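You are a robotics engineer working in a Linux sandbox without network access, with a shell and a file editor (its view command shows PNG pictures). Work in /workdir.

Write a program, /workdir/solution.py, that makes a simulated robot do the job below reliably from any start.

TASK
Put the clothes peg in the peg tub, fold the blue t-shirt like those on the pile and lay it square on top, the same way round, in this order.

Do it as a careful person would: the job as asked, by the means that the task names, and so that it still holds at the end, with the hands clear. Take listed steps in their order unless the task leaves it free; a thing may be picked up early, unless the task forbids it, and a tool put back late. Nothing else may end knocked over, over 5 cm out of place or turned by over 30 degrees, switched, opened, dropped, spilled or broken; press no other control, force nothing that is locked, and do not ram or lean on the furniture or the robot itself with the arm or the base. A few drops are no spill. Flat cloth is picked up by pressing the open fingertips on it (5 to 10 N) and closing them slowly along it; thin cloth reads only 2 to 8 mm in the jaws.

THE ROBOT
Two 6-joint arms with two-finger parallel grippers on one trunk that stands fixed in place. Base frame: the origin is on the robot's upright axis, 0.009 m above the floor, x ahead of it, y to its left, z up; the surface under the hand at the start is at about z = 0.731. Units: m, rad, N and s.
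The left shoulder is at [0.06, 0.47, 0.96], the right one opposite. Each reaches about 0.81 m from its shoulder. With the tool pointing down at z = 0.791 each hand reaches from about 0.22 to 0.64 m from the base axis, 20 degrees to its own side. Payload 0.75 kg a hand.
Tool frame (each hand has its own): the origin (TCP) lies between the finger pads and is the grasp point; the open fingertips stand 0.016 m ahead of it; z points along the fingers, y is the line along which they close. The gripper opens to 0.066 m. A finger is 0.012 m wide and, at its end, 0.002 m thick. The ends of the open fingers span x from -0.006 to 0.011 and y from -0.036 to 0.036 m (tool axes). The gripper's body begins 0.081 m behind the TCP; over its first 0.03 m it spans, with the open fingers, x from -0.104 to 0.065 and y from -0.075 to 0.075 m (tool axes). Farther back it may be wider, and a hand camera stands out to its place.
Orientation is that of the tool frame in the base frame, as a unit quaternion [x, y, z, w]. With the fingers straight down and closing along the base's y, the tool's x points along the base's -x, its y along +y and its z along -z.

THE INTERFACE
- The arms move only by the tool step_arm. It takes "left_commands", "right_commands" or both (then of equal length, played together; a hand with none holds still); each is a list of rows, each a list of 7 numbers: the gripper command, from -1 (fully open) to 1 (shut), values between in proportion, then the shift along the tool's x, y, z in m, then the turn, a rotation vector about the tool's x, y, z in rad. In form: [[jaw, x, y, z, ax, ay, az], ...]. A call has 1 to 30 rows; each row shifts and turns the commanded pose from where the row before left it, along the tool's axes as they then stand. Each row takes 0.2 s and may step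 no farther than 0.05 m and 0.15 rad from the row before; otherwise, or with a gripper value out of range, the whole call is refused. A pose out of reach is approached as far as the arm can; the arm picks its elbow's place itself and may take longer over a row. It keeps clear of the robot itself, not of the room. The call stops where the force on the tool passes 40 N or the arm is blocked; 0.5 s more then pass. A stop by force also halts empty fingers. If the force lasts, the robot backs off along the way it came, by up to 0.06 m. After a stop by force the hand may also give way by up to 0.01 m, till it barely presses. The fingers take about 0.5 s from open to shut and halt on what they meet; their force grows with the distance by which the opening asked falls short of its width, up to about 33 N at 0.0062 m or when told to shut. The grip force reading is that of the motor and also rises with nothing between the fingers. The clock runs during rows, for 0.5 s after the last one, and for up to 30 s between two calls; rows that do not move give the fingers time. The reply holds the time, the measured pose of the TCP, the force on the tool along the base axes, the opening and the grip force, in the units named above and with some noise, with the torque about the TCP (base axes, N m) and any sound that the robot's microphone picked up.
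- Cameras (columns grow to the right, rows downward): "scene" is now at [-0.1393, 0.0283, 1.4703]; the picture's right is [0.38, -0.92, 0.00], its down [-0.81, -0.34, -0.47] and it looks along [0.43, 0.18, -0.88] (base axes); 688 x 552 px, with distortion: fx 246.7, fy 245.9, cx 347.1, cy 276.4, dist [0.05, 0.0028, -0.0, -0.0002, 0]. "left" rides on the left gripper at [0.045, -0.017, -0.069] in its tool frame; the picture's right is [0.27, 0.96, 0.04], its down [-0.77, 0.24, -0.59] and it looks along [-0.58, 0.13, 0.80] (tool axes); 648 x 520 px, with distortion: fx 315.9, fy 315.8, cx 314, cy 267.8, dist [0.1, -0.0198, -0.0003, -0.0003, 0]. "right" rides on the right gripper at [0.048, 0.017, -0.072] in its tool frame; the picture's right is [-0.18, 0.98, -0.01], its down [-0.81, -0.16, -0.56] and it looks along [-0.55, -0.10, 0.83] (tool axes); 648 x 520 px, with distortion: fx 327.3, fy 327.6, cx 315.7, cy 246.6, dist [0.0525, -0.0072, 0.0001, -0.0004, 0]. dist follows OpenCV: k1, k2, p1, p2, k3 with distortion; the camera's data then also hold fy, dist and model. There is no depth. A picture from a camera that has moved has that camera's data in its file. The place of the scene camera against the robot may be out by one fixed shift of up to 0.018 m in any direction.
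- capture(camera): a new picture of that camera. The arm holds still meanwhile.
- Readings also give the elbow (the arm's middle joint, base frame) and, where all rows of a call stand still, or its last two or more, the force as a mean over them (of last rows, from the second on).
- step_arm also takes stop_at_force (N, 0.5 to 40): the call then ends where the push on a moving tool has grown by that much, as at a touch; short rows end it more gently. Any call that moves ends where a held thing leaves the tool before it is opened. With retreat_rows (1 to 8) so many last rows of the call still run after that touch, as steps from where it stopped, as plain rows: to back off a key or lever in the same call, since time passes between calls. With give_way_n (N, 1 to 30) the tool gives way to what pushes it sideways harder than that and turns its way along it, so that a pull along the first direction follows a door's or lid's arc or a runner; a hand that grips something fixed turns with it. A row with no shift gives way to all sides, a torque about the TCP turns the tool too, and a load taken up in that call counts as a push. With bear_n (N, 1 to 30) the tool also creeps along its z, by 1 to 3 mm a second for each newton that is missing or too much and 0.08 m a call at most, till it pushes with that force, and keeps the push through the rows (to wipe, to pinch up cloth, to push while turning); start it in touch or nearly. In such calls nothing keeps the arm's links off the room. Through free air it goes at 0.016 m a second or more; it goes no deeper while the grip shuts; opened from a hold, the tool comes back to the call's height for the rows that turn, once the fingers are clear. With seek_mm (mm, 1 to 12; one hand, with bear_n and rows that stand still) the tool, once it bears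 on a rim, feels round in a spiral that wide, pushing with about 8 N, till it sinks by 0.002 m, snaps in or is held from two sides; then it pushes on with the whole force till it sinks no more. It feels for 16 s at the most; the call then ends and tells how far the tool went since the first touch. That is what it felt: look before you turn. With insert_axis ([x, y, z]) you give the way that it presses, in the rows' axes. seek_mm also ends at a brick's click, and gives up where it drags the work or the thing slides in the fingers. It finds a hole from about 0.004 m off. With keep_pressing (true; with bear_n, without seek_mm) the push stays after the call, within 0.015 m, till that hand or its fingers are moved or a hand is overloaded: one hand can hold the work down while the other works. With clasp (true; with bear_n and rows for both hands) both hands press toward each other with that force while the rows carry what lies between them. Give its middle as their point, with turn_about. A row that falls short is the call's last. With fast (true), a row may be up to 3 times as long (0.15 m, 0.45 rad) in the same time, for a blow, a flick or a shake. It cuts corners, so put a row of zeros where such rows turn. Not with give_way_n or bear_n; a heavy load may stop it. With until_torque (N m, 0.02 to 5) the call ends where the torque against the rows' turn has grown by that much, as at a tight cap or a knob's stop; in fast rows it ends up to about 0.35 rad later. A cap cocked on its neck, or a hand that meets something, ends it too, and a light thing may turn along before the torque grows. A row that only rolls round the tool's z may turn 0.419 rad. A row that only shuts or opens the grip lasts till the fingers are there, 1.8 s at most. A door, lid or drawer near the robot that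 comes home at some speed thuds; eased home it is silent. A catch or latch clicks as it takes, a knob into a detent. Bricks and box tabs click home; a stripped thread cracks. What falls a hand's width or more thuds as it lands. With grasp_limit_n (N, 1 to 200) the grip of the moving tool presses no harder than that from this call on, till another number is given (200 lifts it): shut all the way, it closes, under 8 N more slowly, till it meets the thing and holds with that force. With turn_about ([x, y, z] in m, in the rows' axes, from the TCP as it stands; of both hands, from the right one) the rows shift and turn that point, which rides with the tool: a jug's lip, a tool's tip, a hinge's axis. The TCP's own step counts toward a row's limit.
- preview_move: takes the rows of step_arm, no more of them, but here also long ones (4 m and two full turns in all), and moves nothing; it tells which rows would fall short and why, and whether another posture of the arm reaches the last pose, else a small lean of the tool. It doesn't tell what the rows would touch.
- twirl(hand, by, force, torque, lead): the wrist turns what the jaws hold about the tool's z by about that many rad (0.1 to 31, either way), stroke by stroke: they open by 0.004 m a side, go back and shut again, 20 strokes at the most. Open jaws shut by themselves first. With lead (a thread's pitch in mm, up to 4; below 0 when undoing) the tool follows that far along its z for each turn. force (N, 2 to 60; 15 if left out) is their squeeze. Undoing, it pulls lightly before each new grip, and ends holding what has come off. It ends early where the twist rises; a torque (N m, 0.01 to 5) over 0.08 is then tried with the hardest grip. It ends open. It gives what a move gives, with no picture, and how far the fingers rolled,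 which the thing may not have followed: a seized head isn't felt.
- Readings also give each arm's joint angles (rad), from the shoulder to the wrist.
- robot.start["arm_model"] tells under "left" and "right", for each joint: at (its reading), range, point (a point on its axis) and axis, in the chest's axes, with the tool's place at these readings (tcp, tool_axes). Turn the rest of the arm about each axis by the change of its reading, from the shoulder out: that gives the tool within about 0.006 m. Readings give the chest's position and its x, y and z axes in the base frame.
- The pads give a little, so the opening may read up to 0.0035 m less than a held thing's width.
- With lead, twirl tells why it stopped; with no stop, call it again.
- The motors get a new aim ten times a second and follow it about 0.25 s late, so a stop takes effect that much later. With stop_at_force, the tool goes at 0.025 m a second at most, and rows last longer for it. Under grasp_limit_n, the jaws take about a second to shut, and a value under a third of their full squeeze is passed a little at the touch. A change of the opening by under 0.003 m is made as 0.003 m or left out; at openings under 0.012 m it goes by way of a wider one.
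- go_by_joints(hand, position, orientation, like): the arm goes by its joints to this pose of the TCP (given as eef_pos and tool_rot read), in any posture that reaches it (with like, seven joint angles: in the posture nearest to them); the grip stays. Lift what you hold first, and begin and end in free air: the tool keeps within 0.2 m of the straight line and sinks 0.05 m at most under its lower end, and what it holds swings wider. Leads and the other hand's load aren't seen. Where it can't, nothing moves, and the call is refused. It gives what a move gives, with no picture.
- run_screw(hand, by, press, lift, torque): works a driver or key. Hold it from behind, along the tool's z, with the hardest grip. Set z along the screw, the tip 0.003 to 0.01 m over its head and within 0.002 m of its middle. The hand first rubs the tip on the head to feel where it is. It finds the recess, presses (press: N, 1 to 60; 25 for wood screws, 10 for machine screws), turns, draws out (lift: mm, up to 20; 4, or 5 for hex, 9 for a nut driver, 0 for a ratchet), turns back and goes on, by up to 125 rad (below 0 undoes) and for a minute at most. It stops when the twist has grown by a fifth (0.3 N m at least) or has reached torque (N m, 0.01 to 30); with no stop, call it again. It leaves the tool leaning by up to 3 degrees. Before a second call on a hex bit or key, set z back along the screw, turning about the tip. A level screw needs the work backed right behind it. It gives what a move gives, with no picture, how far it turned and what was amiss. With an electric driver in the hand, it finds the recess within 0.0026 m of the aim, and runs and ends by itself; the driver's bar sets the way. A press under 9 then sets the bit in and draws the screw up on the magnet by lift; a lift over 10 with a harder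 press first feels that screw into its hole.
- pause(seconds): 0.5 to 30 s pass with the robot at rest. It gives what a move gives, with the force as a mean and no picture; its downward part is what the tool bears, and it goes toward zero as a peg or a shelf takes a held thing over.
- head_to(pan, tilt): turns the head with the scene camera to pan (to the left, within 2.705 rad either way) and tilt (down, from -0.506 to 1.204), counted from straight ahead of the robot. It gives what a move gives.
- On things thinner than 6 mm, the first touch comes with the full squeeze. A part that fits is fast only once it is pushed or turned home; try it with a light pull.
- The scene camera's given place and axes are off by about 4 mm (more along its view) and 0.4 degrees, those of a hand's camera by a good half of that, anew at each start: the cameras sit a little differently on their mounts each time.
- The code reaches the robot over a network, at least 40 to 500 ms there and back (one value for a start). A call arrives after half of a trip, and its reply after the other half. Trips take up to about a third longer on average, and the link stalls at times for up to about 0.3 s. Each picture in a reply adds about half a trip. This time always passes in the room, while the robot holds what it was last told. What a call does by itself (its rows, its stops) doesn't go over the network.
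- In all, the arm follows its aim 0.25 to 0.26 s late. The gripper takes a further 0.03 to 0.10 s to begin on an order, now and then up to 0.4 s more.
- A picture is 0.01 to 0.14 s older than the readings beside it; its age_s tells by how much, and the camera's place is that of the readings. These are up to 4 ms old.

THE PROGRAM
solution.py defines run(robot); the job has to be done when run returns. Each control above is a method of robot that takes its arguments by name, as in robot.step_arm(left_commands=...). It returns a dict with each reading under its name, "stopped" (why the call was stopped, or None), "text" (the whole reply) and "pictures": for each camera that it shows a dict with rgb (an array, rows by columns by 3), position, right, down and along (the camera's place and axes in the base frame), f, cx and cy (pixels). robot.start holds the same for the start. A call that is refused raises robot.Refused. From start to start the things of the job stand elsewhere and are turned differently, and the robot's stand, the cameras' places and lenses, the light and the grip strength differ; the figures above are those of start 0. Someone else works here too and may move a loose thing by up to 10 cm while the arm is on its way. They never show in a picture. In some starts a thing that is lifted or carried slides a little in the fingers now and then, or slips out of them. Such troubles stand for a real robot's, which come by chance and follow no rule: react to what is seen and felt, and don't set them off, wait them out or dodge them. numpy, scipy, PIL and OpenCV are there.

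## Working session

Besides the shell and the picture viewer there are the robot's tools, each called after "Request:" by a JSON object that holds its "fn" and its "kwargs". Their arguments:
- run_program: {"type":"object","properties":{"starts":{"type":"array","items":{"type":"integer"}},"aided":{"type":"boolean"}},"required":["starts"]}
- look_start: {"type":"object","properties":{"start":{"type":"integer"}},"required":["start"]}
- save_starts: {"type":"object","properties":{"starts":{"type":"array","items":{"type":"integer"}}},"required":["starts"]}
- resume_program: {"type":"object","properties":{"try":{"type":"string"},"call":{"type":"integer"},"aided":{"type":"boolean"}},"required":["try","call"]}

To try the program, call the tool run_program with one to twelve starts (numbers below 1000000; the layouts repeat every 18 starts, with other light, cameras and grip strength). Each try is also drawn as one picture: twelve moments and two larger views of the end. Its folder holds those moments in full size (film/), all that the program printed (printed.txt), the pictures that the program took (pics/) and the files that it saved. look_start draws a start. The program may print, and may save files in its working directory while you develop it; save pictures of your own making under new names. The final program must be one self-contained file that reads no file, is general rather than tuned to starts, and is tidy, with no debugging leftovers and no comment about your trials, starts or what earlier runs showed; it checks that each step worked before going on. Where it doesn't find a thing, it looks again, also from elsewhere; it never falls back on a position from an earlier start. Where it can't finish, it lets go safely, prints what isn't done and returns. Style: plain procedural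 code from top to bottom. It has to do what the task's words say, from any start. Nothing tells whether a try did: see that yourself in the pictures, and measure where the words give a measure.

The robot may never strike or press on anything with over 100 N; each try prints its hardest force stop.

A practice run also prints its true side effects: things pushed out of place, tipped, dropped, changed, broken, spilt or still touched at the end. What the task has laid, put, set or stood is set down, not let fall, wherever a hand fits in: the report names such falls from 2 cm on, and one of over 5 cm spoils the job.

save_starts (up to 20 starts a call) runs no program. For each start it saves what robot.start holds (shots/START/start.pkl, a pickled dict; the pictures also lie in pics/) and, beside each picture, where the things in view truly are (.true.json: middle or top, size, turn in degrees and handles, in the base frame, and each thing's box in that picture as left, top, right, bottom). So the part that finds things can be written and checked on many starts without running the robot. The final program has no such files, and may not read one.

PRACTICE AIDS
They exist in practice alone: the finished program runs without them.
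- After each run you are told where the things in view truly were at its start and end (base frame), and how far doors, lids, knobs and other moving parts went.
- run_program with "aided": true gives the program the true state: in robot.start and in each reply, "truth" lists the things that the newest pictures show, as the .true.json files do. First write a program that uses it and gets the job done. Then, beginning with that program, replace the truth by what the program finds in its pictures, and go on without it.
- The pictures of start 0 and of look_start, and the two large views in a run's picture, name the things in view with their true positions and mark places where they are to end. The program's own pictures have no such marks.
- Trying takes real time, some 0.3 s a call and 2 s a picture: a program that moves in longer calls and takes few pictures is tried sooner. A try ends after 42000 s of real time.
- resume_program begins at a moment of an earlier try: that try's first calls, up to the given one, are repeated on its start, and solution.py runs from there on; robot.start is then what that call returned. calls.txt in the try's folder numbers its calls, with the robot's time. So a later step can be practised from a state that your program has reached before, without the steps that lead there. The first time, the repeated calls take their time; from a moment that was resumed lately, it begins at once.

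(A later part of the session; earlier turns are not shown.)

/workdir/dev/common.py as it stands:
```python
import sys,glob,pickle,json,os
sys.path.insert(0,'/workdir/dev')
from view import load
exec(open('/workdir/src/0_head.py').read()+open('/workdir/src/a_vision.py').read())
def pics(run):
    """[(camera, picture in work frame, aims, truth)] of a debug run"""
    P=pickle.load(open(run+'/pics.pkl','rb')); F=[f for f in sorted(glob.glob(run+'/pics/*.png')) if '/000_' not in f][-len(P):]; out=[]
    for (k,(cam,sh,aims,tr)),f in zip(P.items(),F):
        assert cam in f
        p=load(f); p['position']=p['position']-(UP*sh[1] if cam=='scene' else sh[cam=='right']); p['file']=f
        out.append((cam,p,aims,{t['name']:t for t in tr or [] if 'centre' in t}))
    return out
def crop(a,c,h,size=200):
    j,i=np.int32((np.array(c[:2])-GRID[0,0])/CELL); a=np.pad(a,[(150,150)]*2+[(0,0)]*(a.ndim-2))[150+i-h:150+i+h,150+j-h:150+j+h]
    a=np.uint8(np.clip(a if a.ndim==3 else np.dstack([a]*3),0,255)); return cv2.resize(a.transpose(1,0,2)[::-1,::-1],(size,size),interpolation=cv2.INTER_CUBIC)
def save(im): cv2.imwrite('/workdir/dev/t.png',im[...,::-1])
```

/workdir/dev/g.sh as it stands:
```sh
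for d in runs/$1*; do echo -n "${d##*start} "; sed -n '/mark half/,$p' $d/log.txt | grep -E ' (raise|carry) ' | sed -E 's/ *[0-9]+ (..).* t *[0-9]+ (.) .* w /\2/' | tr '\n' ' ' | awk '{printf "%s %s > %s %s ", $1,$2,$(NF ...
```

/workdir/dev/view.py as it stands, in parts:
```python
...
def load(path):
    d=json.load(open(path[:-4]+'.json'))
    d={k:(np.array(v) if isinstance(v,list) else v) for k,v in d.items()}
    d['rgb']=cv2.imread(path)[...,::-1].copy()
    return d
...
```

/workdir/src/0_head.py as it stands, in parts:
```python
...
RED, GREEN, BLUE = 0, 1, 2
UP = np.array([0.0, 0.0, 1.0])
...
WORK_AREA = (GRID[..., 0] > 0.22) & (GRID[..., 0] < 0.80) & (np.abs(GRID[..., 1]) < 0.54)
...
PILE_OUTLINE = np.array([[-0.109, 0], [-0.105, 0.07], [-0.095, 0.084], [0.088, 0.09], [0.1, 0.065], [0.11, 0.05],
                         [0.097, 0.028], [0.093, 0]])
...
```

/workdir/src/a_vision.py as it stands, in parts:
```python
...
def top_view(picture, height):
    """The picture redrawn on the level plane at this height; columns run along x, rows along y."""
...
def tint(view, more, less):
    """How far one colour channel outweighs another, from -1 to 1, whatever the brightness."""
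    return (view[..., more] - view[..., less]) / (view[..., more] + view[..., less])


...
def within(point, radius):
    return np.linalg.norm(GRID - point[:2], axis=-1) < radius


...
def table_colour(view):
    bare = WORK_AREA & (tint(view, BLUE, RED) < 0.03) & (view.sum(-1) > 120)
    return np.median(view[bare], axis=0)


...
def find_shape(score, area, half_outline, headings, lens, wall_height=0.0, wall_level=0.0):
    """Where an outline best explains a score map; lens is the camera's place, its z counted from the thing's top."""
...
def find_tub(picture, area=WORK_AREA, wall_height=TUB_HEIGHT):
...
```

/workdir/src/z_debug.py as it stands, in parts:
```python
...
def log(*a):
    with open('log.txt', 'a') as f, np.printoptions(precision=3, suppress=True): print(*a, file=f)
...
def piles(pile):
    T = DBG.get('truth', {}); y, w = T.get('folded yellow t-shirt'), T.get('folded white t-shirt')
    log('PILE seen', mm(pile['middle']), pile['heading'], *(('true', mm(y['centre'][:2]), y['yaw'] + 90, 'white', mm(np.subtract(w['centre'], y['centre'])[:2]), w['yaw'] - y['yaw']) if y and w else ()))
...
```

Request:
{"fn": "run_program", "kwargs": {"starts": [341,342,343,345,347,349,350,352,353,354,355,356], "aided": true}}

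```text
start 341: the program ran to its end; ended at 801 s after 546 calls; force stops 0; side effects: none; picture: runs/030_start341/film.png
truly, at the start (base frame, m): clothes peg middle [0.574, -0.193, 0.755], turned 0.0 degrees; peg tub top [0.531, 0.345, 0.751], turned -101.0 degrees; blue t-shirt middle [0.429, 0.012, 0.75], its own corners (two of the hem, then the upper outer ends) [[0.668, -0.145, 0.748], [0.533, 0.052, 0.758], [0.312, 0.266, 0.749], [0.323, -0.239, 0.749]], the middle of its top edge [0.23, 0.011, 0.748], 98% lying open; oil bottle middle [0.334, 0.398, 0.799], turned -66.0 degrees; vinegar bottle middle [0.422, 0.408, 0.799], turned -111.0 degrees; shaker cap middle [0.244, 0.393, 0.756], turned -78.0 degrees; peg tub middle [0.531, 0.345, 0.767], turned -101.0 degrees; folded yellow t-shirt middle [0.441, -0.367, 0.778], turned -84.0 degrees; folded white t-shirt middle [0.441, -0.362, 0.757], turned -87.0 degrees; shaker cap middle [0.228, 0.489, 0.756], turned -98.0 degrees; red cap middle [0.541, 0.479, 0.757], turned -115.0 degrees; cruet stand middle [0.383, 0.575, 0.817], turned -99.0 degrees
truly, at the end (base frame, m): clothes peg middle [0.597, -0.069, 0.758], turned 30.0 degrees; peg tub top [0.531, 0.345, 0.751], turned -101.0 degrees; blue t-shirt middle [0.432, 0.005, 0.75], its own corners (two of the hem, then the upper outer ends) [[0.648, -0.145, 0.748], [0.525, 0.039, 0.754], [0.317, 0.248, 0.749], [0.325, -0.236, 0.748]], the middle of its top edge [0.245, 0.007, 0.748], 90% lying open; oil bottle middle [0.334, 0.398, 0.799], turned -66.0 degrees; vinegar bottle middle [0.422, 0.408, 0.799], turned -111.0 degrees; folded yellow t-shirt middle [0.441, -0.367, 0.778], turned -84.0 degrees; folded white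 t-shirt middle [0.441, -0.362, 0.757], turned -87.0 degrees; red cap middle [0.541, 0.479, 0.757], turned -115.0 degrees; peg tub middle [0.531, 0.345, 0.767], turned -101.0 degrees; cruet leaflet middle [0.728, 0.663, 0.875], turned -89.0 degrees
Not done: putting the peg in the tub and folding the t-shirt neatly onto the pile (the peg could not be put in the tub).

start 342: the program ran to its end; ended at 250 s after 140 calls; force stops 0; side effects: none; picture: runs/030_start342/film.png
truly, at the start (base frame, m): clothes peg middle [0.473, -0.148, 0.739], turned -20.0 degrees; peg tub top [0.525, 0.372, 0.735], turned -113.0 degrees; blue t-shirt middle [0.422, 0.097, 0.734], its own corners (two of the hem, then the upper outer ends) [[0.66, -0.057, 0.733], [0.641, 0.274, 0.733], [0.289, 0.337, 0.733], [0.39, -0.059, 0.757]], the middle of its top edge [0.221, 0.079, 0.733], 100% lying open; peg tub middle [0.525, 0.372, 0.752], turned -113.0 degrees; vinegar bottle middle [0.403, 0.491, 0.787], turned -99.0 degrees; oil bottle middle [0.29, 0.473, 0.787], turned -74.0 degrees; folded yellow t-shirt middle [0.413, -0.313, 0.762], turned -79.0 degrees; folded white t-shirt middle [0.412, -0.306, 0.741], turned -82.0 degrees; red cap middle [0.48, 0.6, 0.742], turned -106.0 degrees; shaker cap middle [0.227, 0.518, 0.741], turned -61.0 degrees
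truly, at the end (base frame, m): blue t-shirt middle [0.401, -0.306, 0.786], its own corners (two of the hem, then the upper outer ends) [[0.489, -0.265, 0.774], [0.48, -0.336, 0.781], [0.451, -0.268, 0.774], [0.411, -0.335, 0.781]], the middle of its top edge [0.518, -0.289, 0.774], 30% lying open; folded yellow t-shirt middle [0.415, -0.3, 0.762], turned -86.0 degrees; folded white t-shirt middle [0.416, -0.294, 0.741], turned -84.0 degrees

start 343: the program ran to its end; ended at 294 s after 164 calls; force stops 0; side effects: none; picture: runs/030_start343/film.png
truly, at the start (base frame, m): clothes peg middle [0.644, -0.111, 0.742], turned 12.0 degrees; peg tub top [0.457, 0.377, 0.737], turned -50.0 degrees; blue t-shirt middle [0.414, 0.082, 0.736], its own corners (two of the hem, then the upper outer ends) [[0.658, -0.051, 0.735], [0.618, 0.278, 0.735], [0.378, 0.163, 0.748], [0.321, -0.174, 0.735]], the middle of its top edge [0.213, 0.07, 0.735], 95% lying open; peg tub middle [0.457, 0.377, 0.752], turned -50.0 degrees; vinegar bottle middle [0.372, 0.475, 0.786], turned -89.0 degrees; folded yellow t-shirt middle [0.395, -0.312, 0.764], turned -77.0 degrees; oil bottle middle [0.283, 0.422, 0.786], turned -77.0 degrees; folded white t-shirt middle [0.394, -0.304, 0.743], turned -79.0 degrees; red cap middle [0.425, 0.536, 0.744], turned -118.0 degrees; green cap middle [0.441, 0.643, 0.744], turned -104.0 degrees; cruet stand middle [0.3, 0.626, 0.804], turned -84.0 degrees
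truly, at the end (base frame, m): blue t-shirt middle [0.376, -0.307, 0.787], its own corners (two of the hem, then the upper outer ends) [[0.466, -0.25, 0.776], [0.438, -0.286, 0.776], [0.385, -0.267, 0.776], [0.39, -0.319, 0.783]], the middle of its top edge [0.494, -0.289, 0.776], 29% lying open; folded yellow t-shirt middle [0.395, -0.302, 0.764], turned -76.0 degrees; folded white t-shirt middle [0.395, -0.294, 0.743], turned -75.0 degrees

start 345: the program ran to its end; ended at 286 s after 157 calls; force stops 0; side effects: none; picture: runs/030_start345/film.png
truly, at the start (base frame, m): clothes peg middle [0.485, -0.141, 0.743], turned -14.0 degrees; peg tub top [0.563, 0.371, 0.739], turned -56.0 degrees; blue t-shirt middle [0.428, 0.075, 0.739], its own corners (two of the hem, then the upper outer ends) [[0.664, -0.081, 0.737], [0.643, 0.25, 0.737], [0.29, 0.312, 0.737], [0.368, -0.065, 0.763]], the middle of its top edge [0.224, 0.053, 0.737], 94% lying open; oil bottle middle [0.339, 0.437, 0.786], turned -117.0 degrees; vinegar bottle middle [0.426, 0.437, 0.786], turned -137.0 degrees; peg tub middle [0.563, 0.371, 0.755], turned -56.0 degrees; folded yellow t-shirt middle [0.405, -0.332, 0.766], turned -72.0 degrees; shaker cap middle [0.233, 0.454, 0.744], turned -75.0 degrees; folded white t-shirt middle [0.403, -0.323, 0.745], turned -75.0 degrees
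truly, at the end (base frame, m): blue t-shirt middle [0.403, -0.335, 0.79], its own corners (two of the hem, then the upper outer ends) [[0.484, -0.281, 0.778], [0.474, -0.327, 0.778], [0.406, -0.298, 0.777], [0.449, -0.326, 0.785]], the middle of its top edge [0.519, -0.313, 0.778], 29% lying open; folded yellow t-shirt middle [0.407, -0.33, 0.766], turned -74.0 degrees; folded white t-shirt middle [0.408, -0.326, 0.745], turned -74.0 degrees

start 347: the program ran to its end; ended at 307 s after 173 calls; force stops 0; side effects: none; picture: runs/030_start347/film.png
truly, at the start (base frame, m): clothes peg middle [0.441, -0.191, 0.742], turned -42.0 degrees; peg tub top [0.654, 0.258, 0.737], turned -93.0 degrees; blue t-shirt middle [0.434, 0.04, 0.737], its own corners (two of the hem, then the upper outer ends) [[0.646, -0.152, 0.735], [0.675, 0.18, 0.736], [0.337, 0.294, 0.736], [0.269, -0.148, 0.735]], the middle of its top edge [0.285, 0.085, 0.745], 95% lying open; folded yellow t-shirt middle [0.377, -0.36, 0.765], turned -99.0 degrees; folded white t-shirt middle [0.375, -0.361, 0.744], turned -101.0 degrees; oil bottle middle [0.375, 0.422, 0.786], turned -102.0 degrees; vinegar bottle middle [0.472, 0.387, 0.786], turned -61.0 degrees; shaker cap middle [0.262, 0.411, 0.743], turned -105.0 degrees
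truly, at the end (base frame, m): blue t-shirt middle [0.361, -0.349, 0.789], its own corners (two of the hem, then the upper outer ends) [[0.474, -0.32, 0.779], [0.395, -0.368, 0.778], [0.342, -0.329, 0.776], [0.406, -0.376, 0.784]], the middle of its top edge [0.477, -0.393, 0.777], 32% lying open; folded yellow t-shirt middle [0.385, -0.36, 0.765], turned -101.0 degrees; folded white t-shirt middle [0.385, -0.362, 0.744], turned -103.0 degrees

start 349: the program ran to its end; ended at 271 s after 156 calls; force stops 0; side effects: none; picture: runs/030_start349/film.png
truly, at the start (base frame, m): clothes peg middle [0.531, -0.106, 0.747], turned -3.0 degrees; peg tub top [0.492, 0.349, 0.743], turned -72.0 degrees; blue t-shirt middle [0.413, 0.095, 0.741], its own corners (two of the hem, then the upper outer ends) [[0.656, -0.054, 0.74], [0.632, 0.278, 0.741], [0.28, 0.339, 0.742], [0.317, -0.165, 0.742]], the middle of its top edge [0.211, 0.081, 0.74], 100% lying open; peg tub middle [0.492, 0.349, 0.758], turned -72.0 degrees; oil bottle middle [0.293, 0.474, 0.795], turned -75.0 degrees; vinegar bottle middle [0.393, 0.504, 0.795], turned -79.0 degrees; folded yellow t-shirt middle [0.49, -0.296, 0.77], turned -76.0 degrees; folded white t-shirt middle [0.489, -0.287, 0.749], turned -79.0 degrees; shaker cap middle [0.236, 0.525, 0.749], turned -75.0 degrees
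truly, at the end (base frame, m): blue t-shirt middle [0.486, -0.299, 0.795], its own corners (two of the hem, then the upper outer ends) [[0.565, -0.236, 0.785], [0.564, -0.293, 0.781], [0.465, -0.272, 0.781], [0.533, -0.304, 0.793]], the middle of its top edge [0.606, -0.312, 0.782], 27% lying open; folded yellow t-shirt middle [0.5, -0.296, 0.77], turned -82.0 degrees; folded white t-shirt middle [0.499, -0.292, 0.749], turned -82.0 degrees

start 350: the program ran to its end; ended at 298 s after 160 calls; force stops 0; side effects: none; picture: runs/030_start350/film.png
truly, at the start (base frame, m): clothes peg middle [0.557, -0.214, 0.743], turned 4.0 degrees; peg tub top [0.546, 0.357, 0.74], turned -119.0 degrees; blue t-shirt middle [0.423, 0.035, 0.739], its own corners (two of the hem, then the upper outer ends) [[0.647, -0.137, 0.737], [0.655, 0.195, 0.737], [0.308, 0.286, 0.738], [0.38, -0.118, 0.762]], the middle of its top edge [0.223, 0.033, 0.737], 98% lying open; oil bottle middle [0.353, 0.422, 0.786], turned -133.0 degrees; vinegar bottle middle [0.444, 0.428, 0.786], turned -67.0 degrees; folded yellow t-shirt middle [0.329, -0.361, 0.767], turned -86.0 degrees; peg tub middle [0.546, 0.357, 0.756], turned -119.0 degrees; folded white t-shirt middle [0.33, -0.355, 0.745], turned -89.0 degrees; shaker cap middle [0.234, 0.447, 0.744], turned -44.0 degrees
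truly, at the end (base frame, m): blue t-shirt middle [0.329, -0.357, 0.791], its own corners (two of the hem, then the upper outer ends) [[0.415, -0.313, 0.778], [0.398, -0.355, 0.787], [0.351, -0.32, 0.778], [0.352, -0.379, 0.793]], the middle of its top edge [0.452, -0.354, 0.777], 29% lying open; folded yellow t-shirt middle [0.332, -0.355, 0.767], turned -87.0 degrees; folded white t-shirt middle [0.335, -0.35, 0.745], turned -86.0 degrees

start 352: the program ran to its end; ended at 100 s after 77 calls; force stops 0; side effects: none; picture: runs/030_start352/film.png
truly, at the start (base frame, m): clothes peg middle [0.481, -0.145, 0.749], turned -36.0 degrees; peg tub top [0.57, 0.334, 0.745], turned -81.0 degrees; blue t-shirt middle [0.435, 0.069, 0.744], its own corners (two of the hem, then the upper outer ends) [[0.66, -0.109, 0.743], [0.671, 0.224, 0.743], [0.327, 0.32, 0.743], [0.313, -0.063, 0.762]], the middle of its top edge [0.233, 0.069, 0.743], 100% lying open; oil bottle middle [0.34, 0.419, 0.797], turned -100.0 degrees; vinegar bottle middle [0.465, 0.495, 0.797], turned -93.0 degrees; peg tub middle [0.57, 0.334, 0.761], turned -81.0 degrees; shaker cap middle [0.254, 0.444, 0.751], turned -135.0 degrees; shaker cap middle [0.267, 0.551, 0.751], turned -95.0 degrees; pepper shaker middle [0.253, 0.612, 0.769], turned -72.0 degrees; cruet stand middle [0.397, 0.637, 0.816], turned -97.0 degrees; red cap middle [0.541, 0.61, 0.752], turned -121.0 degrees; folded yellow t-shirt middle [0.45, -0.346, 0.772], turned -89.0 degrees; folded white t-shirt middle [0.448, -0.342, 0.751], turned -92.0 degrees
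truly, at the end (base frame, m): clothes peg middle [0.566, 0.331, 0.753], turned -165.0 degrees; peg tub top [0.57, 0.334, 0.745], turned -81.0 degrees; blue t-shirt middle [0.436, 0.069, 0.744], its own corners (two of the hem, then the upper outer ends) [[0.66, -0.109, 0.743], [0.672, 0.224, 0.743], [0.327, 0.319, 0.744], [0.316, -0.061, 0.762]], the middle of its top edge [0.236, 0.069, 0.743], 99% lying open; vinegar bottle middle [0.465, 0.495, 0.797], turned -93.0 degrees; folded yellow t-shirt middle [0.45, -0.346, 0.772], turned -89.0 degrees; folded white t-shirt middle [0.448, -0.342, 0.751], turned -92.0 degrees; red cap middle [0.541, 0.61, 0.752], turned -121.0 degrees; peg tub middle [0.57, 0.334, 0.761], turned -81.0 degrees
Not done: folding the t-shirt neatly onto the pile (the pile was not found).

start 353: the program ran to its end; ended at 339 s after 156 calls; force stops 0; side effects: none; picture: runs/030_start353/film.png
truly, at the start (base frame, m): clothes peg middle [0.557, -0.247, 0.756], turned -19.0 degrees; peg tub top [0.514, 0.291, 0.752], turned -111.0 degrees; blue t-shirt middle [0.417, -0.033, 0.751], its own corners (two of the hem, then the upper outer ends) [[0.638, -0.214, 0.75], [0.568, -0.014, 0.775], [0.324, 0.23, 0.751], [0.287, -0.273, 0.75]], the middle of its top edge [0.218, -0.015, 0.75], 99% lying open; oil bottle middle [0.366, 0.344, 0.804], turned -129.0 degrees; vinegar bottle middle [0.442, 0.38, 0.804], turned -94.0 degrees; peg tub middle [0.514, 0.291, 0.769], turned -111.0 degrees; shaker cap middle [0.251, 0.384, 0.758], turned -48.0 degrees; red cap middle [0.514, 0.405, 0.759], turned -51.0 degrees; shaker cap middle [0.292, 0.463, 0.758], turned -94.0 degrees; pepper shaker middle [0.263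, 0.515, 0.776], turned -88.0 degrees; cruet stand middle [0.436, 0.523, 0.823], turned -106.0 degrees; folded yellow t-shirt middle [0.383, -0.418, 0.779], turned -74.0 degrees; salt shaker middle [0.296, 0.565, 0.776], turned -100.0 degrees; folded white t-shirt middle [0.381, -0.414, 0.758], turned -76.0 degrees; green cap middle [0.571, 0.53, 0.759], turned -92.0 degrees
truly, at the end (base frame, m): blue t-shirt middle [0.376, -0.421, 0.802], its own corners (two of the hem, then the upper outer ends) [[0.473, -0.385, 0.791], [0.469, -0.439, 0.791], [0.395, -0.383, 0.791], [0.403, -0.45, 0.8]], the middle of its top edge [0.487, -0.397, 0.793], 28% lying open; folded yellow t-shirt middle [0.388, -0.417, 0.779], turned -81.0 degrees; folded white t-shirt middle [0.39, -0.412, 0.758], turned -81.0 degrees

start 354: the program ran to its end; ended at 301 s after 149 calls; force stops 0; side effects: none; picture: runs/030_start354/film.png
truly, at the start (base frame, m): clothes peg middle [0.462, -0.138, 0.746], turned 12.0 degrees; peg tub top [0.472, 0.372, 0.742], turned -57.0 degrees; blue t-shirt middle [0.41, 0.064, 0.74], its own corners (two of the hem, then the upper outer ends) [[0.65, -0.091, 0.74], [0.634, 0.242, 0.74], [0.284, 0.311, 0.741], [0.308, -0.193, 0.741]], the middle of its top edge [0.208, 0.055, 0.74], 100% lying open; peg tub middle [0.472, 0.372, 0.759], turned -57.0 degrees; vinegar bottle middle [0.427, 0.47, 0.788], turned -69.0 degrees; oil bottle middle [0.323, 0.46, 0.788], turned -103.0 degrees; folded yellow t-shirt middle [0.421, -0.323, 0.769], turned -84.0 degrees; folded white t-shirt middle [0.421, -0.318, 0.748], turned -87.0 degrees; red cap middle [0.464, 0.592, 0.748], turned -126.0 degrees; cruet stand middle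 [0.321, 0.615, 0.805], turned -97.0 degrees; pepper shaker middle [0.213, 0.609, 0.763], turned -72.0 degrees
truly, at the end (base frame, m): blue t-shirt middle [0.419, -0.328, 0.793], its own corners (two of the hem, then the upper outer ends) [[0.493, -0.301, 0.782], [0.508, -0.362, 0.783], [0.454, -0.296, 0.78], [0.449, -0.36, 0.789]], the middle of its top edge [0.54, -0.314, 0.781], 30% lying open; folded yellow t-shirt middle [0.429, -0.315, 0.769], turned -89.0 degrees; folded white t-shirt middle [0.429, -0.316, 0.748], turned -89.0 degrees

start 355: the program ran to its end; ended at 304 s after 164 calls; force stops 0; side effects: none; picture: runs/030_start355/film.png
truly, at the start (base frame, m): clothes peg middle [0.55, -0.178, 0.745], turned 5.0 degrees; peg tub top [0.456, 0.372, 0.741], turned -84.0 degrees; blue t-shirt middle [0.416, 0.059, 0.74], its own corners (two of the hem, then the upper outer ends) [[0.646, -0.106, 0.739], [0.584, 0.095, 0.75], [0.311, 0.314, 0.738], [0.298, -0.189, 0.74]], the middle of its top edge [0.214, 0.065, 0.739], 100% lying open; peg tub middle [0.456, 0.372, 0.758], turned -84.0 degrees; oil bottle middle [0.356, 0.449, 0.787], turned -129.0 degrees; vinegar bottle middle [0.455, 0.49, 0.787], turned -81.0 degrees; shaker cap middle [0.241, 0.462, 0.746], turned -35.0 degrees; folded yellow t-shirt middle [0.339, -0.333, 0.768], turned -94.0 degrees; shaker cap middle [0.239, 0.55, 0.746], turned -109.0 degrees
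truly, at the end (base frame, m): blue t-shirt middle [0.343, -0.345, 0.792], its own corners (two of the hem, then the upper outer ends) [[0.42, -0.337, 0.781], [0.403, -0.411, 0.789], [0.395, -0.311, 0.779], [0.36, -0.381, 0.792]], the middle of its top edge [0.458, -0.381, 0.78], 29% lying open; folded yellow t-shirt middle [0.355, -0.334, 0.768], turned -105.0 degrees; folded white t-shirt middle [0.351, -0.338, 0.747], turned -104.0 degrees

start 356: the program ran to its end; ended at 204 s after 119 calls; force stops 2, the hardest at 50 N; side effects: none; picture: runs/030_start356/film.png
truly, at the start (base frame, m): clothes peg middle [0.481, -0.272, 0.752], turned -9.0 degrees; peg tub top [0.555, 0.27, 0.747], turned -105.0 degrees; blue t-shirt middle [0.423, -0.048, 0.747], its own corners (two of the hem, then the upper outer ends) [[0.635, -0.234, 0.745], [0.67, 0.098, 0.745], [0.299, 0.167, 0.745], [0.28, -0.279, 0.746]], the middle of its top edge [0.228, -0.018, 0.745], 98% lying open; oil bottle middle [0.366, 0.331, 0.798], turned -41.0 degrees; folded yellow t-shirt middle [0.315, -0.41, 0.775], turned -106.0 degrees; folded white t-shirt middle [0.313, -0.411, 0.753], turned -108.0 degrees; shaker cap middle [0.289, 0.361, 0.753], turned -102.0 degrees; peg tub middle [0.555, 0.27, 0.763], turned -105.0 degrees; vinegar bottle middle [0.528, 0.374, 0.798], turned -111.0 degrees; shaker cap middle [0.314, 0.466, 0.753], turned -110.0 degrees
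truly, at the end (base frame, m): clothes peg middle [0.561, 0.275, 0.756], turned 170.0 degrees; peg tub top [0.558, 0.271, 0.747], turned -105.0 degrees; blue t-shirt middle [0.388, 0.115, 0.75], its own corners (two of the hem, then the upper outer ends) [[0.224, 0.18, 0.745], [0.496, 0.186, 0.745], [0.552, 0.139, 0.744], [0.205, 0.126, 0.744]], the middle of its top edge [0.391, 0.24, 0.745], 54% lying open; cruet stand middle [0.435, 0.504, 0.816], turned -96.0 degrees; folded yellow t-shirt middle [0.33, -0.406, 0.775], turned -100.0 degrees; vinegar bottle middle [0.528, 0.374, 0.798], turned -111.0 degrees; red cap middle [0.576, 0.422, 0.754], turned -44.0 degrees; peg tub middle [0.558, 0.271, 0.763], turned -105.0 degrees
Not done: folding the t-shirt neatly onto the pile (an arm could not go its way).
```

```bash
cd /workdir; python3 dev/m.py 030; bash dev/g.sh 030; tail -22 runs/030_start356/log.txt | cut -c1-190; sed -n 2,32p runs/030_start341/log.txt | cut -c1-170
```

```text
/workdir/runs/030_start341 no lay
342 R [ -94 -101 -103] L [94 96 95] N [-107 -110 -113] F [109  98 104] pr [-41  -7] fill 92 top 47 neck [104, 5] 
343 R [-87 -91 -94] L [100 100  91] N [-127 -111 -104] F [ 97  93 105] pr [-47  -5] fill 90 top 43 neck [100, -10] 
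345 R [-86 -94 -98] L [ 86  94 100] N [-105 -104  -94] F [106 104 105] pr [-28 -12] fill 91 top 46 neck [112, -15] 
347 R [-102  -98  -90] L [106 106 100] N [-136 -126 -118] F [ 96 104 108] pr [-41   2] fill 84 top 46 neck [97, -12] 
349 R [-93 -96 -93] L [89 97 94] N [-108 -111 -102] F [103 108 105] pr [-21 -14] fill 92 top 52 neck [103, -30] 
350 R [-81 -94 -94] L [88 92 91] N [-104 -102  -98] F [132 126 118] pr [ -8 -10] fill 92 top 40 neck [119, -4] 
/workdir/runs/030_start352 no lay
353 R [ -97 -100 -101] L [93 94 95] N [-101 -106 -101] F [105  96 103] pr [-44   3] fill 94 top 49 neck [100, 4] 
354 R [-112 -104 -104] L [85 90 92] N [-102 -108 -107] F [111 102 103] pr [-36 -13] fill 92 top 44 neck [110, 1] 
355 R [ -98 -105 -110] L [74 80 81] N [-114 -108 -105] F [100 102  98] pr [-34 -24] fill 91 top 48 neck [112, -18] 
/workdir/runs/030_start356 no lay
mean [ -94  -98  -98   90   94   93 -112 -110 -105  107  104  106  -33   -9
   91   46] 
sd   [ 9  5  6  9  7  5 11  6  7 10  9  5 12  8  3  3]
341 
342 l7.0 r7.5 > l7.0 r7.1 6/7 8/6 11/9 12/14 11/12 12/10 13/11 
343 l6.8 r6.7 > l6.8 r6.7 6/11 7/9 8/10 9/16 8/13 8/12 9/11 
345 l7.0 r6.4 > l6.7 r5.9 6/0 10/5 13/10 14/14 14/12 14/11 15/12 
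347 l6.7 r4.6 > l6.4 r6.1 6/4 9/4 12/12 13/19 11/9 12/7 15/10 
349 l7.0 r6.4 > l6.9 r6.3 6/-4 12/3 15/6 18/9 19/13 19/14 19/15 
350 l6.6 r6.6 > l6.2 r6.2 6/4 9/6 12/9 13/14 13/11 14/11 14/12 
352 
353 l7.6 r7.6 > l7.6 r7.3 6/6 8/8 10/13 10/19 8/10 9/9 11/12 
354 l7.0 r7.0 > l7.0 r6.4 6/3 10/4 13/9 14/12 15/12 15/12 15/13 
355 l6.2 r7.0 > l6.0 r7.0 6/3 10/8 12/12 12/10 13/12 13/11 14/12 
356 
 79 close  t112 l [473, 101, 1] e [-3, 0, 0] ln2 Fz 6.1 mx0.04 w 5.7
 79 close  t112 r [447, -178, 2] e [-3, 0, -1] ln0 Fz 12.7 mx-0.03 w 5.5
 80 raise  t114 l [472, 101, 13] e [-4, 0, -9] ln2 Fz -1.3 mx0.04 w 3.0
 80 raise  t114 r [445, -180, 21] e [-4, -1, -5] ln0 Fz -1.2 mx0.04 w 3.5
 82 carry  t120 l [541, 262, 288] e [-1, -1, -2] ln2 Fz 1.0 mx0.03 w 3.0
 82 carry  t120 r [261, 262, 290] e [3, -1, 0] ln58 Fz 0.1 mx0.09 w 3.2
 83 carry  t125 l [541, 38, 20] e [-1, 1, 0] ln16 Fz 0.9 mx-0.04 w 3.0
 83 carry  t125 r [258, 37, 18] e [0, 0, -2] ln0 Fz -1.5 mx-0.00 w 3.2
PILE seen [322, -400] -14 true [315, -410] -16.0 white [-2, -1] -2.0
 90 push   t144 r [337, -393, 7] e [2, 1, 0] ln17 Fz 0.7 mx-0.01 w 66.0 turn 4
PILE seen [348, -312] -12 true [343, -320] -14.0 white [-5, -7] 0.0
    ! 96 stopped in row 1 (right hand): the force on the tool passed its limit at 50 N (the readings are from after the stop); the commanded pose is now the measured one
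 96 !      t157 r [331, -433, 6] e [-9, -34, -1] ln17 Fz 6.5 mx-0.24 w 66.0
 96 push   t157 r [331, -433, 6] e [-9, -34, -1] ln17 Fz 6.5 mx-0.24 w 66.0 turn 0
PILE seen [348, -312] -12 true [343, -320] -14.0 white [-5, -7] 0.0
    ! 101 stopped in row 5 (right hand): the force on the tool passed its limit at 46 N (the readings are from after the stop); the commanded pose is now the measured one
101 !      t170 r [328, -437, 6] e [-7, -18, -1] ln17 Fz 3.2 mx-0.11 w 65.8
PILE seen [348, -312] -12 true [343, -320] -14.0 white [-5, -7] 0.0
109 push   t189 r [341, -301, 9] e [1, 1, 2] ln17 Fz 1.4 mx0.13 w 66.0 turn 3
PILE seen [334, -398] -10 true [330, -406] -10.0 white [-4, -1] 0.0
FAILED an arm could not go its way
end wall 1519
  6 press  t  9 r [393, 12, 11] e [-2, 0, 3] ln10 Fz 11.5 mx0.04 w 66.0 11/-0.1
cal right 0.7489 [0.389 0.012] [0.39  0.029]
 16 press  t 22 l [391, 9, 8] e [1, -2, 0] ln11 Fz 6.4 mx0.11 w 66.0 11/0.8 10/0.8 8/0.8 8/0.6 7/-0.4
cal left 0.7458 [0.39  0.011] [0.394 0.017]
    ! looking again for peg tub
    ! looking again for peg tub
    ! by hand 0.42 {'match': 0.9040151238441467, 'middle': array([0.522, 0.356]), 'heading': -14, 'scale': (0.96, 0.96)}
    ! looking again for peg tub
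    ! looking again for peg tub
    ! by hand 0.42 {'match': 0.9050108790397644, 'middle': array([0.52 , 0.356]), 'heading': -14, 'scale': (0.96, 0.96)}
inside None [2, -14]
peg right [ 0.554 -0.194  0.045  0.258  0.     0.   ] {'middle': array([ 0.572, -0.201]), 'heading': np.float64(-0.6968144789619828)}
peg right [ 0.572 -0.201  0.045 -0.697  0.    -0.   ] {'middle': array([ 0.575, -0.202]), 'heading': np.float64(0.21513794137783293)}
 55 peg    t 71 r [576, -205, 3] e [1, -3, -2] ln0 Fz 4.5 mx0.07 w 16.4
 56 peg up t 72 r [572, -207, 64] e [-3, -5, -11] ln2 Fz -1.7 mx-0.00 w 16.4
peg left [  0.461   0.006   0.045 -92.141  -0.336  -8.994] {'middle': array([0.465, 0.013]), 'heading': np.float64(85.69403226782202)}
 67 peg    t 89 l [465, 12, 6] e [0, -1, -2] ln8 Fz 0.1 mx0.03 w 17.6
 68 peg up t 90 l [463, 12, 72] e [-1, -1, -6] ln9 Fz -1.1 mx0.00 w 17.6
    ! looking again for peg tub
    ! looking again for peg tub
    ! by hand 0.17999999999999994 {'match': 0.7002322673797607, 'middle': array([ 0.796, -0.354]), 'heading': 21, 'scale': (1.04, 1.04)}
tub [0.36 0.51 0.25 0.   0.   0.  ] [ 0.796 -0.354] [ 0.002 -0.014]
    ! drawn in left [ 0.658 -0.087  0.185 14.28   0.     0.   ]
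    ! drawn in left [ 0.675 -0.122  0.181 15.12   0.     0.   ]
    ! drawn in left [ 0.693 -0.157  0.177 15.96   0.     0.   ]
    ! drawn in left [ 0.71  -0.192  0.173 16.8    0.     0.   ]
    ! drawn in left [ 0.728 -0.228  0.169 17.64   0.     0.   ]
    ! drawn in left [ 0.745 -0.263  0.166 18.48   0.     0.   ]
    ! drawn in left [ 0.763 -0.298  0.162 19.32   0.     0.   ]
    ! drawn in left [ 0.78  -0.333  0.158 20.16   0.     0.   ]
    ! drawn in left [ 0.798 -0.368  0.154 21.     0.     0.   ]
```

View /workdir/dev/t.png

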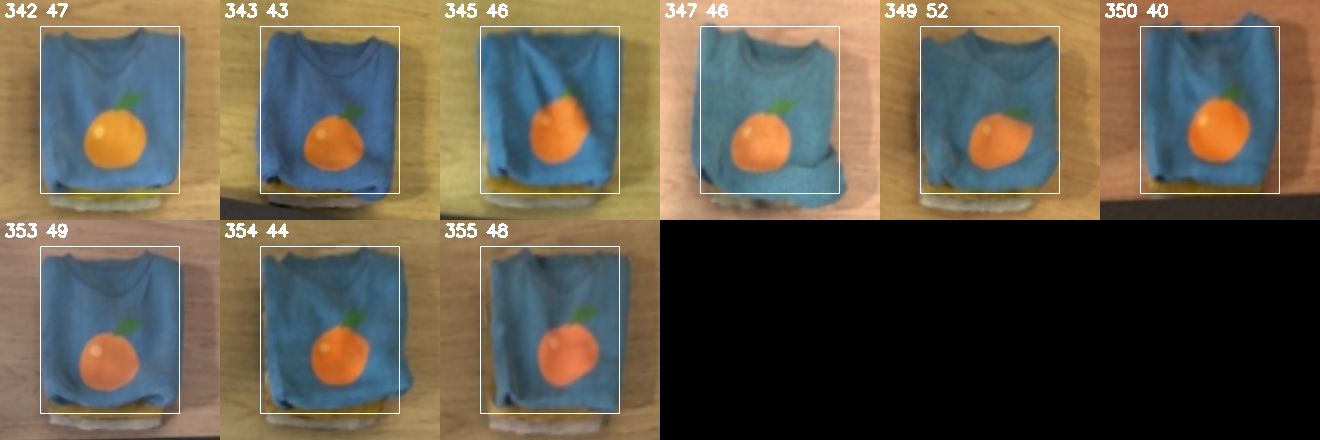

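```bash
cd /workdir; cat > dev/cu.py <<'E'
import sys,glob,cv2,numpy as np,os
S=int(os.environ.get('S',260)); ims=[]
for run in sorted(sum([glob.glob('/workdir/runs/'+a+'*') for a in sys.argv[1:]],[])):
    if not os.path.exists(run+'/laid.pkl'): continue
    for c in os.environ.get('K','left right').split():
        im=cv2.imread(sorted(glob.glob(f'{run}/pics/*_{c}.png'))[-1])[::-1,::-1]; im=cv2.resize(im[190:],(S,S//2),interpolation=cv2.INTER_AREA); cv2.putText(im,run.split('start')[-1]+c[0],(4,16),0,.55,(255,255,255),2); ims.append(im)
C=int(os.environ.get('C',6)); ims+=[0*ims[0]]*(-len(ims)%C)
cv2.imwrite('/workdir/dev/t.png',np.vstack([np.hstack(ims[i:i+C]) for i in range(0,len(ims),C)]))
E
S=390 C=4 python3 dev/cu.py 030; sed -n '/^halved/,/^lag/p' runs/030_start347/log.txt | cut -c1-130 | head -16
```

```text
halved [0.404 0.241] 91.72 0.99 0.7 {'match': 0.9689772725105286, 'middle': array([ 0.376, -0.094]), 'heading': 0, 'scale': (1, 0.
110 press  t184 l [305, 195, 2] e [-3, 3, -2] ln6 Fz 10.3 mx-0.09 w 60.0 5/-0.3 5/-0.3 10/-0.7 9/-0.8 6/0.3 10/0.3
114 press  t188 r [309, 47, 4] e [-2, 2, -2] ln22 Fz 9.8 mx0.04 w 59.7 13/1.1 9/0.7 8/0.1 10/0.0
115 close  t194 l [305, 194, 2] e [-3, 3, -2] ln6 Fz 9.2 mx0.07 w 6.7
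115 close  t194 r [316, 46, 4] e [5, 1, -2] ln22 Fz 5.9 mx0.04 w 4.9
116 raise  t195 l [306, 193, 25] e [-2, 2, -1] ln6 Fz -1.3 mx-0.01 w 6.7
116 raise  t195 r [317, 48, 25] e [6, 2, -3] ln22 Fz -2.2 mx0.03 w 4.6
120 press  t199 r [312, 41, 4] e [1, -5, -1] ln22 Fz 9.9 mx-0.03 w 60.0 6/-0.3 7/-0.5 11/0.0
121 close  t202 r [313, 42, 4] e [3, -4, -1] ln22 Fz 9.3 mx0.11 w 4.9
122 raise  t203 r [309, 40, 22] e [-2, -5, -5] ln22 Fz -1.8 mx0.05 w 4.9
126 press  t207 r [309, 43, 3] e [-1, -2, -2] ln22 Fz 12.3 mx-0.09 w 60.0 10/-0.9 8/-0.4 12/0.1
127 close  t212 r [311, 44, 4] e [0, -1, -1] ln22 Fz 9.7 mx0.14 w 7.2
128 raise  t214 r [308, 45, 23] e [-3, 0, -4] ln22 Fz -1.9 mx0.01 w 7.0
129 carry  t217 l [411, 146, 410] e [0, 1, 0] ln12 Fz -2.2 mx0.00 w 6.4
129 carry  t217 r [348, 15, 416] e [0, 3, 6] ln31 Fz 1.8 mx-0.04 w 6.7
130 carry  t220 l [428, -15, 408] e [-5, 0, 2] ln40 Fz 0.6 mx-0.06 w 6.4
```

View /workdir/dev/t.png

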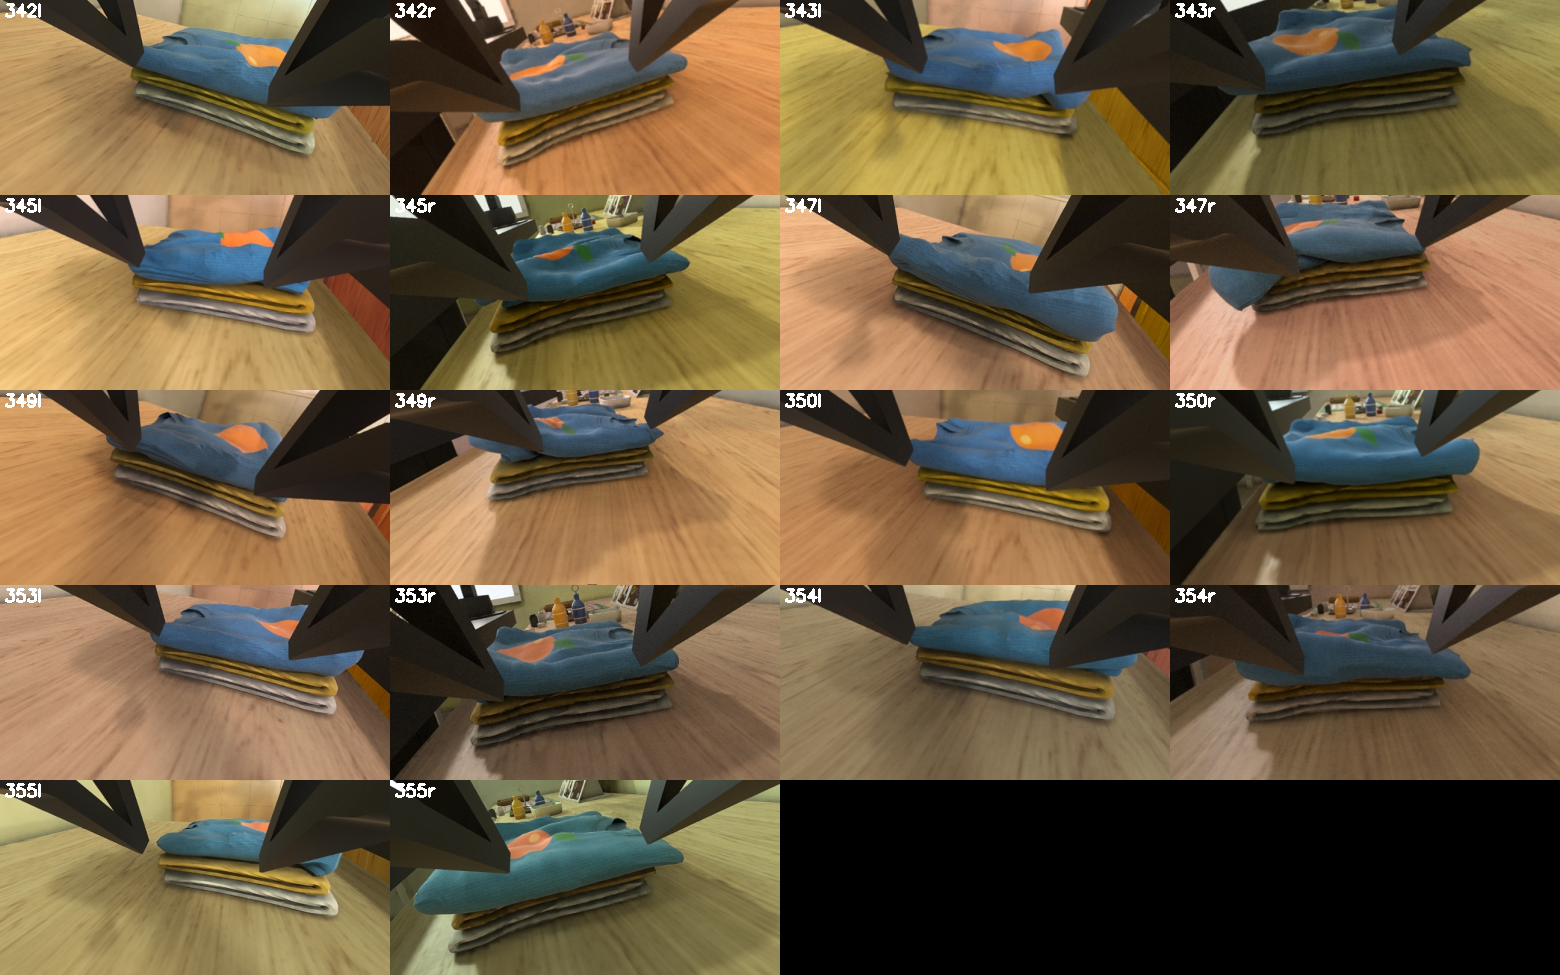

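```bash
cd /workdir
cat > /tmp/s2.py <<'E'
exec(open('/workdir/dev/common.py').read())
P=pics('/workdir/runs/030_start352'); S=[p for p in P if p[0]=='scene']; ims=[]
for c,p,_,T in S[-5:-3]:
    v=top_view(p,.035); y=tint(v,GREEN,BLUE); print(table_colour(v),np.median(v[within(np.array([.45,-.346]),.04)],0)); ims+=[crop(v,(.45,-.346),110,300),crop(y*500,(.45,-.346),110,300)]
P=pics('/workdir/runs/030_start341'); L=[p for p in P if p[0]=='left' and abs(p[2][0][2]-.2)<.001]
for c,p,a,T in L[1:5]:
    ims.append(crop(top_view(p,.04),(.52,.35),110,300)); print(a[0],find_tub(p))
save(np.vstack([np.hstack(ims[:4]),np.hstack(ims[4:])]))
E
python3 /tmp/s2.py
```

```text
[186.0321   158.17511   72.155365] [211.01825 172.95862  67.22716]
[185.09201  157.5232    71.858505] [210.14355  172.07626   67.566696]
[  0.5    0.42   0.2  -90.     0.    -0.  ] {'match': 0.9050108790397644, 'middle': array([0.52 , 0.356]), 'heading': -14, 'scale': (0.96, 0.96)}
[  0.5    0.42   0.2  -90.     0.    -0.  ] None
[  0.5    0.34   0.2  -90.     0.    -0.  ] None
[  0.5    0.26   0.2  -90.     0.    -0.  ] None
```

View /workdir/dev/t.png

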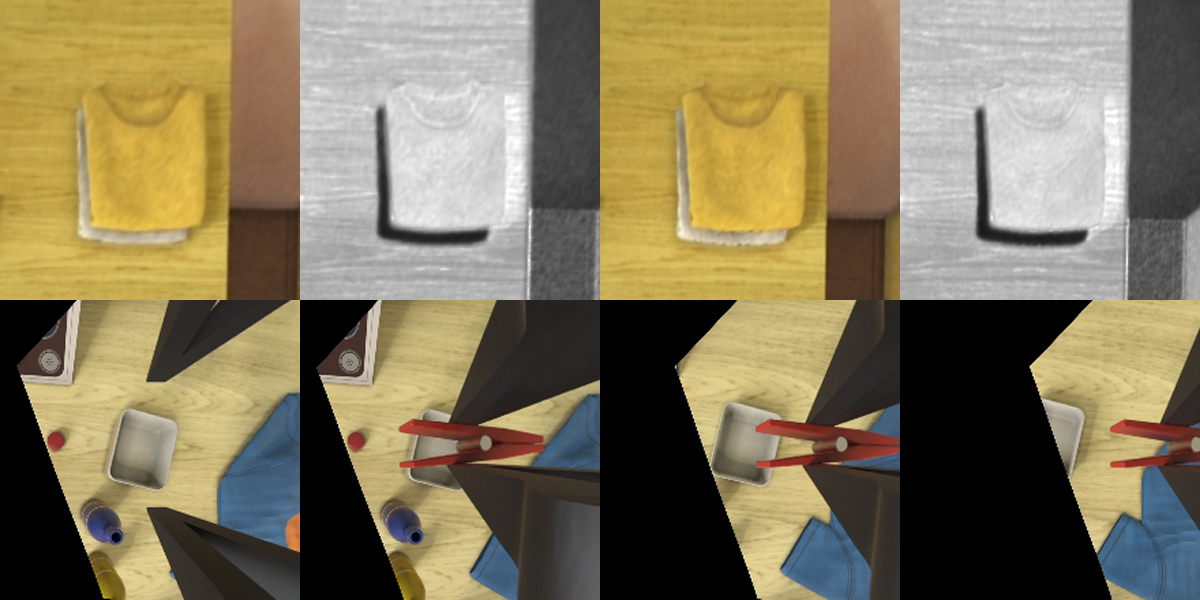

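```bash
cd /workdir; nproc; cat > /tmp/s3.py <<'E'
exec(open('/workdir/dev/common.py').read())
R=[]
for run in sorted(glob.glob('/workdir/runs/0[23][0-9]*')):
    try: P=pics(run)
    except Exception: continue
    c,p,_,T=P[0]
    if c!='scene' or 'folded yellow t-shirt' not in T or abs(p['position'][2]-.74)>.02: continue
    t=T['folded yellow t-shirt']; p['position']=p['position']+UP*(.74-t['foot_top_z'][1]+.043)
    v=top_view(p,.035); tc=table_colour(v); pc=np.median(v[within(np.array(t['centre']),.04)],0)
    R.append((tint(pc,GREEN,BLUE)-tint(tc,GREEN,BLUE),run[-3:],p,t,tc,pc))
R.sort(key=lambda r:r[0]); print(len(R),np.round([r[0] for r in R[:30]],2)); pickle.dump(R[:14]+R[30::8],open('/tmp/piles.pkl','wb'))
for d,n,p,t,tc,pc in R[:10]:
    v=top_view(p,.035); o=[]
    dy=tint(v,GREEN,BLUE)-tint(tc,GREEN,BLUE)
    for sc,wh,wl in ((np.clip(dy,0,.5),0,0),(np.clip(((v-tc)@[1,0,-1])/tc.mean(),0,.5),0,0),(np.clip(((v-tc)@[1,.5,-2.2])/tc.mean(),0,.9),0,0),(np.clip(dy,-.2,.2),.035,-2)):
        f=find_shape(np.float32(sc),WORK_AREA,PILE_OUTLINE,range(-180,180,6),p['position'],wh,wl)
        o.append(f and '%.2f %s %d'%(f['match'],np.int32((f['middle']-t['centre'][:2])*1000),f['heading']-t['yaw']-90))
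    print(n,round(d,2),np.int32(tc),np.int32(pc),o)
E
python3 /tmp/s3.py
```

```text
2
102 [0.06 0.07 0.07 0.08 0.08 0.09 0.09 0.12 0.12 0.12 0.13 0.14 0.14 0.15
 0.15 0.15 0.15 0.15 0.16 0.17 0.17 0.17 0.17 0.18 0.18 0.18 0.18 0.18
 0.19 0.19]
223 0.06 [163 131  72] [191 159  77] [None, '0.79 [-12   4] -1', '0.80 [-10   4] 0', None]
352 0.07 [185 158  72] [211 173  67] [None, '0.77 [-15   2] 0', '0.78 [-9  2] 1', '0.81 [-35 -19] -91']
245 0.07 [163 139  84] [170 132  69] ['0.84 [-5 -5] 0', '0.74 [-13   0] -1', '0.84 [-7  0] 0', '0.88 [-15  -3] -178']
332 0.08 [170 141  70] [176 144  60] ['0.83 [-13 -12] -1', None, '0.82 [-13  -2] -1', None]
284 0.08 [164 131  78] [138 111  55] ['0.84 [-18  10] 2', '0.71 [341 -60] 100', None, '0.87 [-28  12] 186']
236 0.09 [149 142  76] [148 143  62] ['0.82 [ -4 -10] 0', None, '0.78 [-8  0] 0', '0.81 [-31 -14] -87']
206 0.09 [189 144  96] [201 151  82] ['0.92 [-9  1] 0', '0.81 [-11   0] 0', '0.90 [-11   0] 0', '0.91 [-19   1] -178']
198 0.12 [189 158  88] [192 158  67] ['0.87 [-6  3] 0', '0.76 [-12   7] 0', '0.87 [-6  7] 0', '0.91 [-8  9] -1']
281 0.12 [209 177 111] [209 178  86] ['0.92 [-7 -3] 0', '0.74 [-11  -3] 0', '0.88 [-7 -3] 0', '0.90 [-17  -5] -178']
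317 0.12 [188 165  86] [164 150  59] ['0.90 [ 3 -3] 1', None, '0.77 [ 3 -1] 0', '0.90 [-7 -3] -178']
```

```bash
cd /workdir; cat > /tmp/s4.py <<'E'
exec(open('/workdir/dev/common.py').read())
R=pickle.load(open('/tmp/piles.pkl','rb')); cols=[]
for d,n,p,t,tc,pc in R[:7]:
    v=top_view(p,.035); c=np.array(t['centre']); dy=tint(v,GREEN,BLUE)-tint(tc,GREEN,BLUE); L=np.log(v)
    ring=within(c,.24)&~within(c,.15)&WORK_AREA&(abs(dy)<.08)&(v.sum(-1)>.5*tc.sum()); mu=L[ring].mean(0); S=np.cov(L[ring].T)+np.cov(L[within(c,.075)].T)
    dm=L[within(c,.075)].mean(0)-mu; w=np.linalg.solve(S,dm); lda=(L-mu)@w/(dm@w)
    cols.append(np.vstack([crop(a,c,90,200) for a in (v,128+dy*1000,lda*200)])); print(n,np.round(w/np.linalg.norm(w),2),np.sqrt(dm@w))
save(np.hstack(cols))
E
python3 /tmp/s4.py
```

```text
223 [ 0.27  0.71 -0.65] 2.355305647363672
352 [ 0.68  0.37 -0.63] 2.2914684469565247
245 [ 0.41  0.49 -0.77] 3.523269929800244
332 [ 0.02  0.71 -0.71] 3.416967300779811
284 [-0.44  0.76 -0.49] 5.2235088201146445
236 [-0.58  0.78 -0.24] 4.164149185131702
206 [-0.36  0.77 -0.52] 4.727391017415676
```

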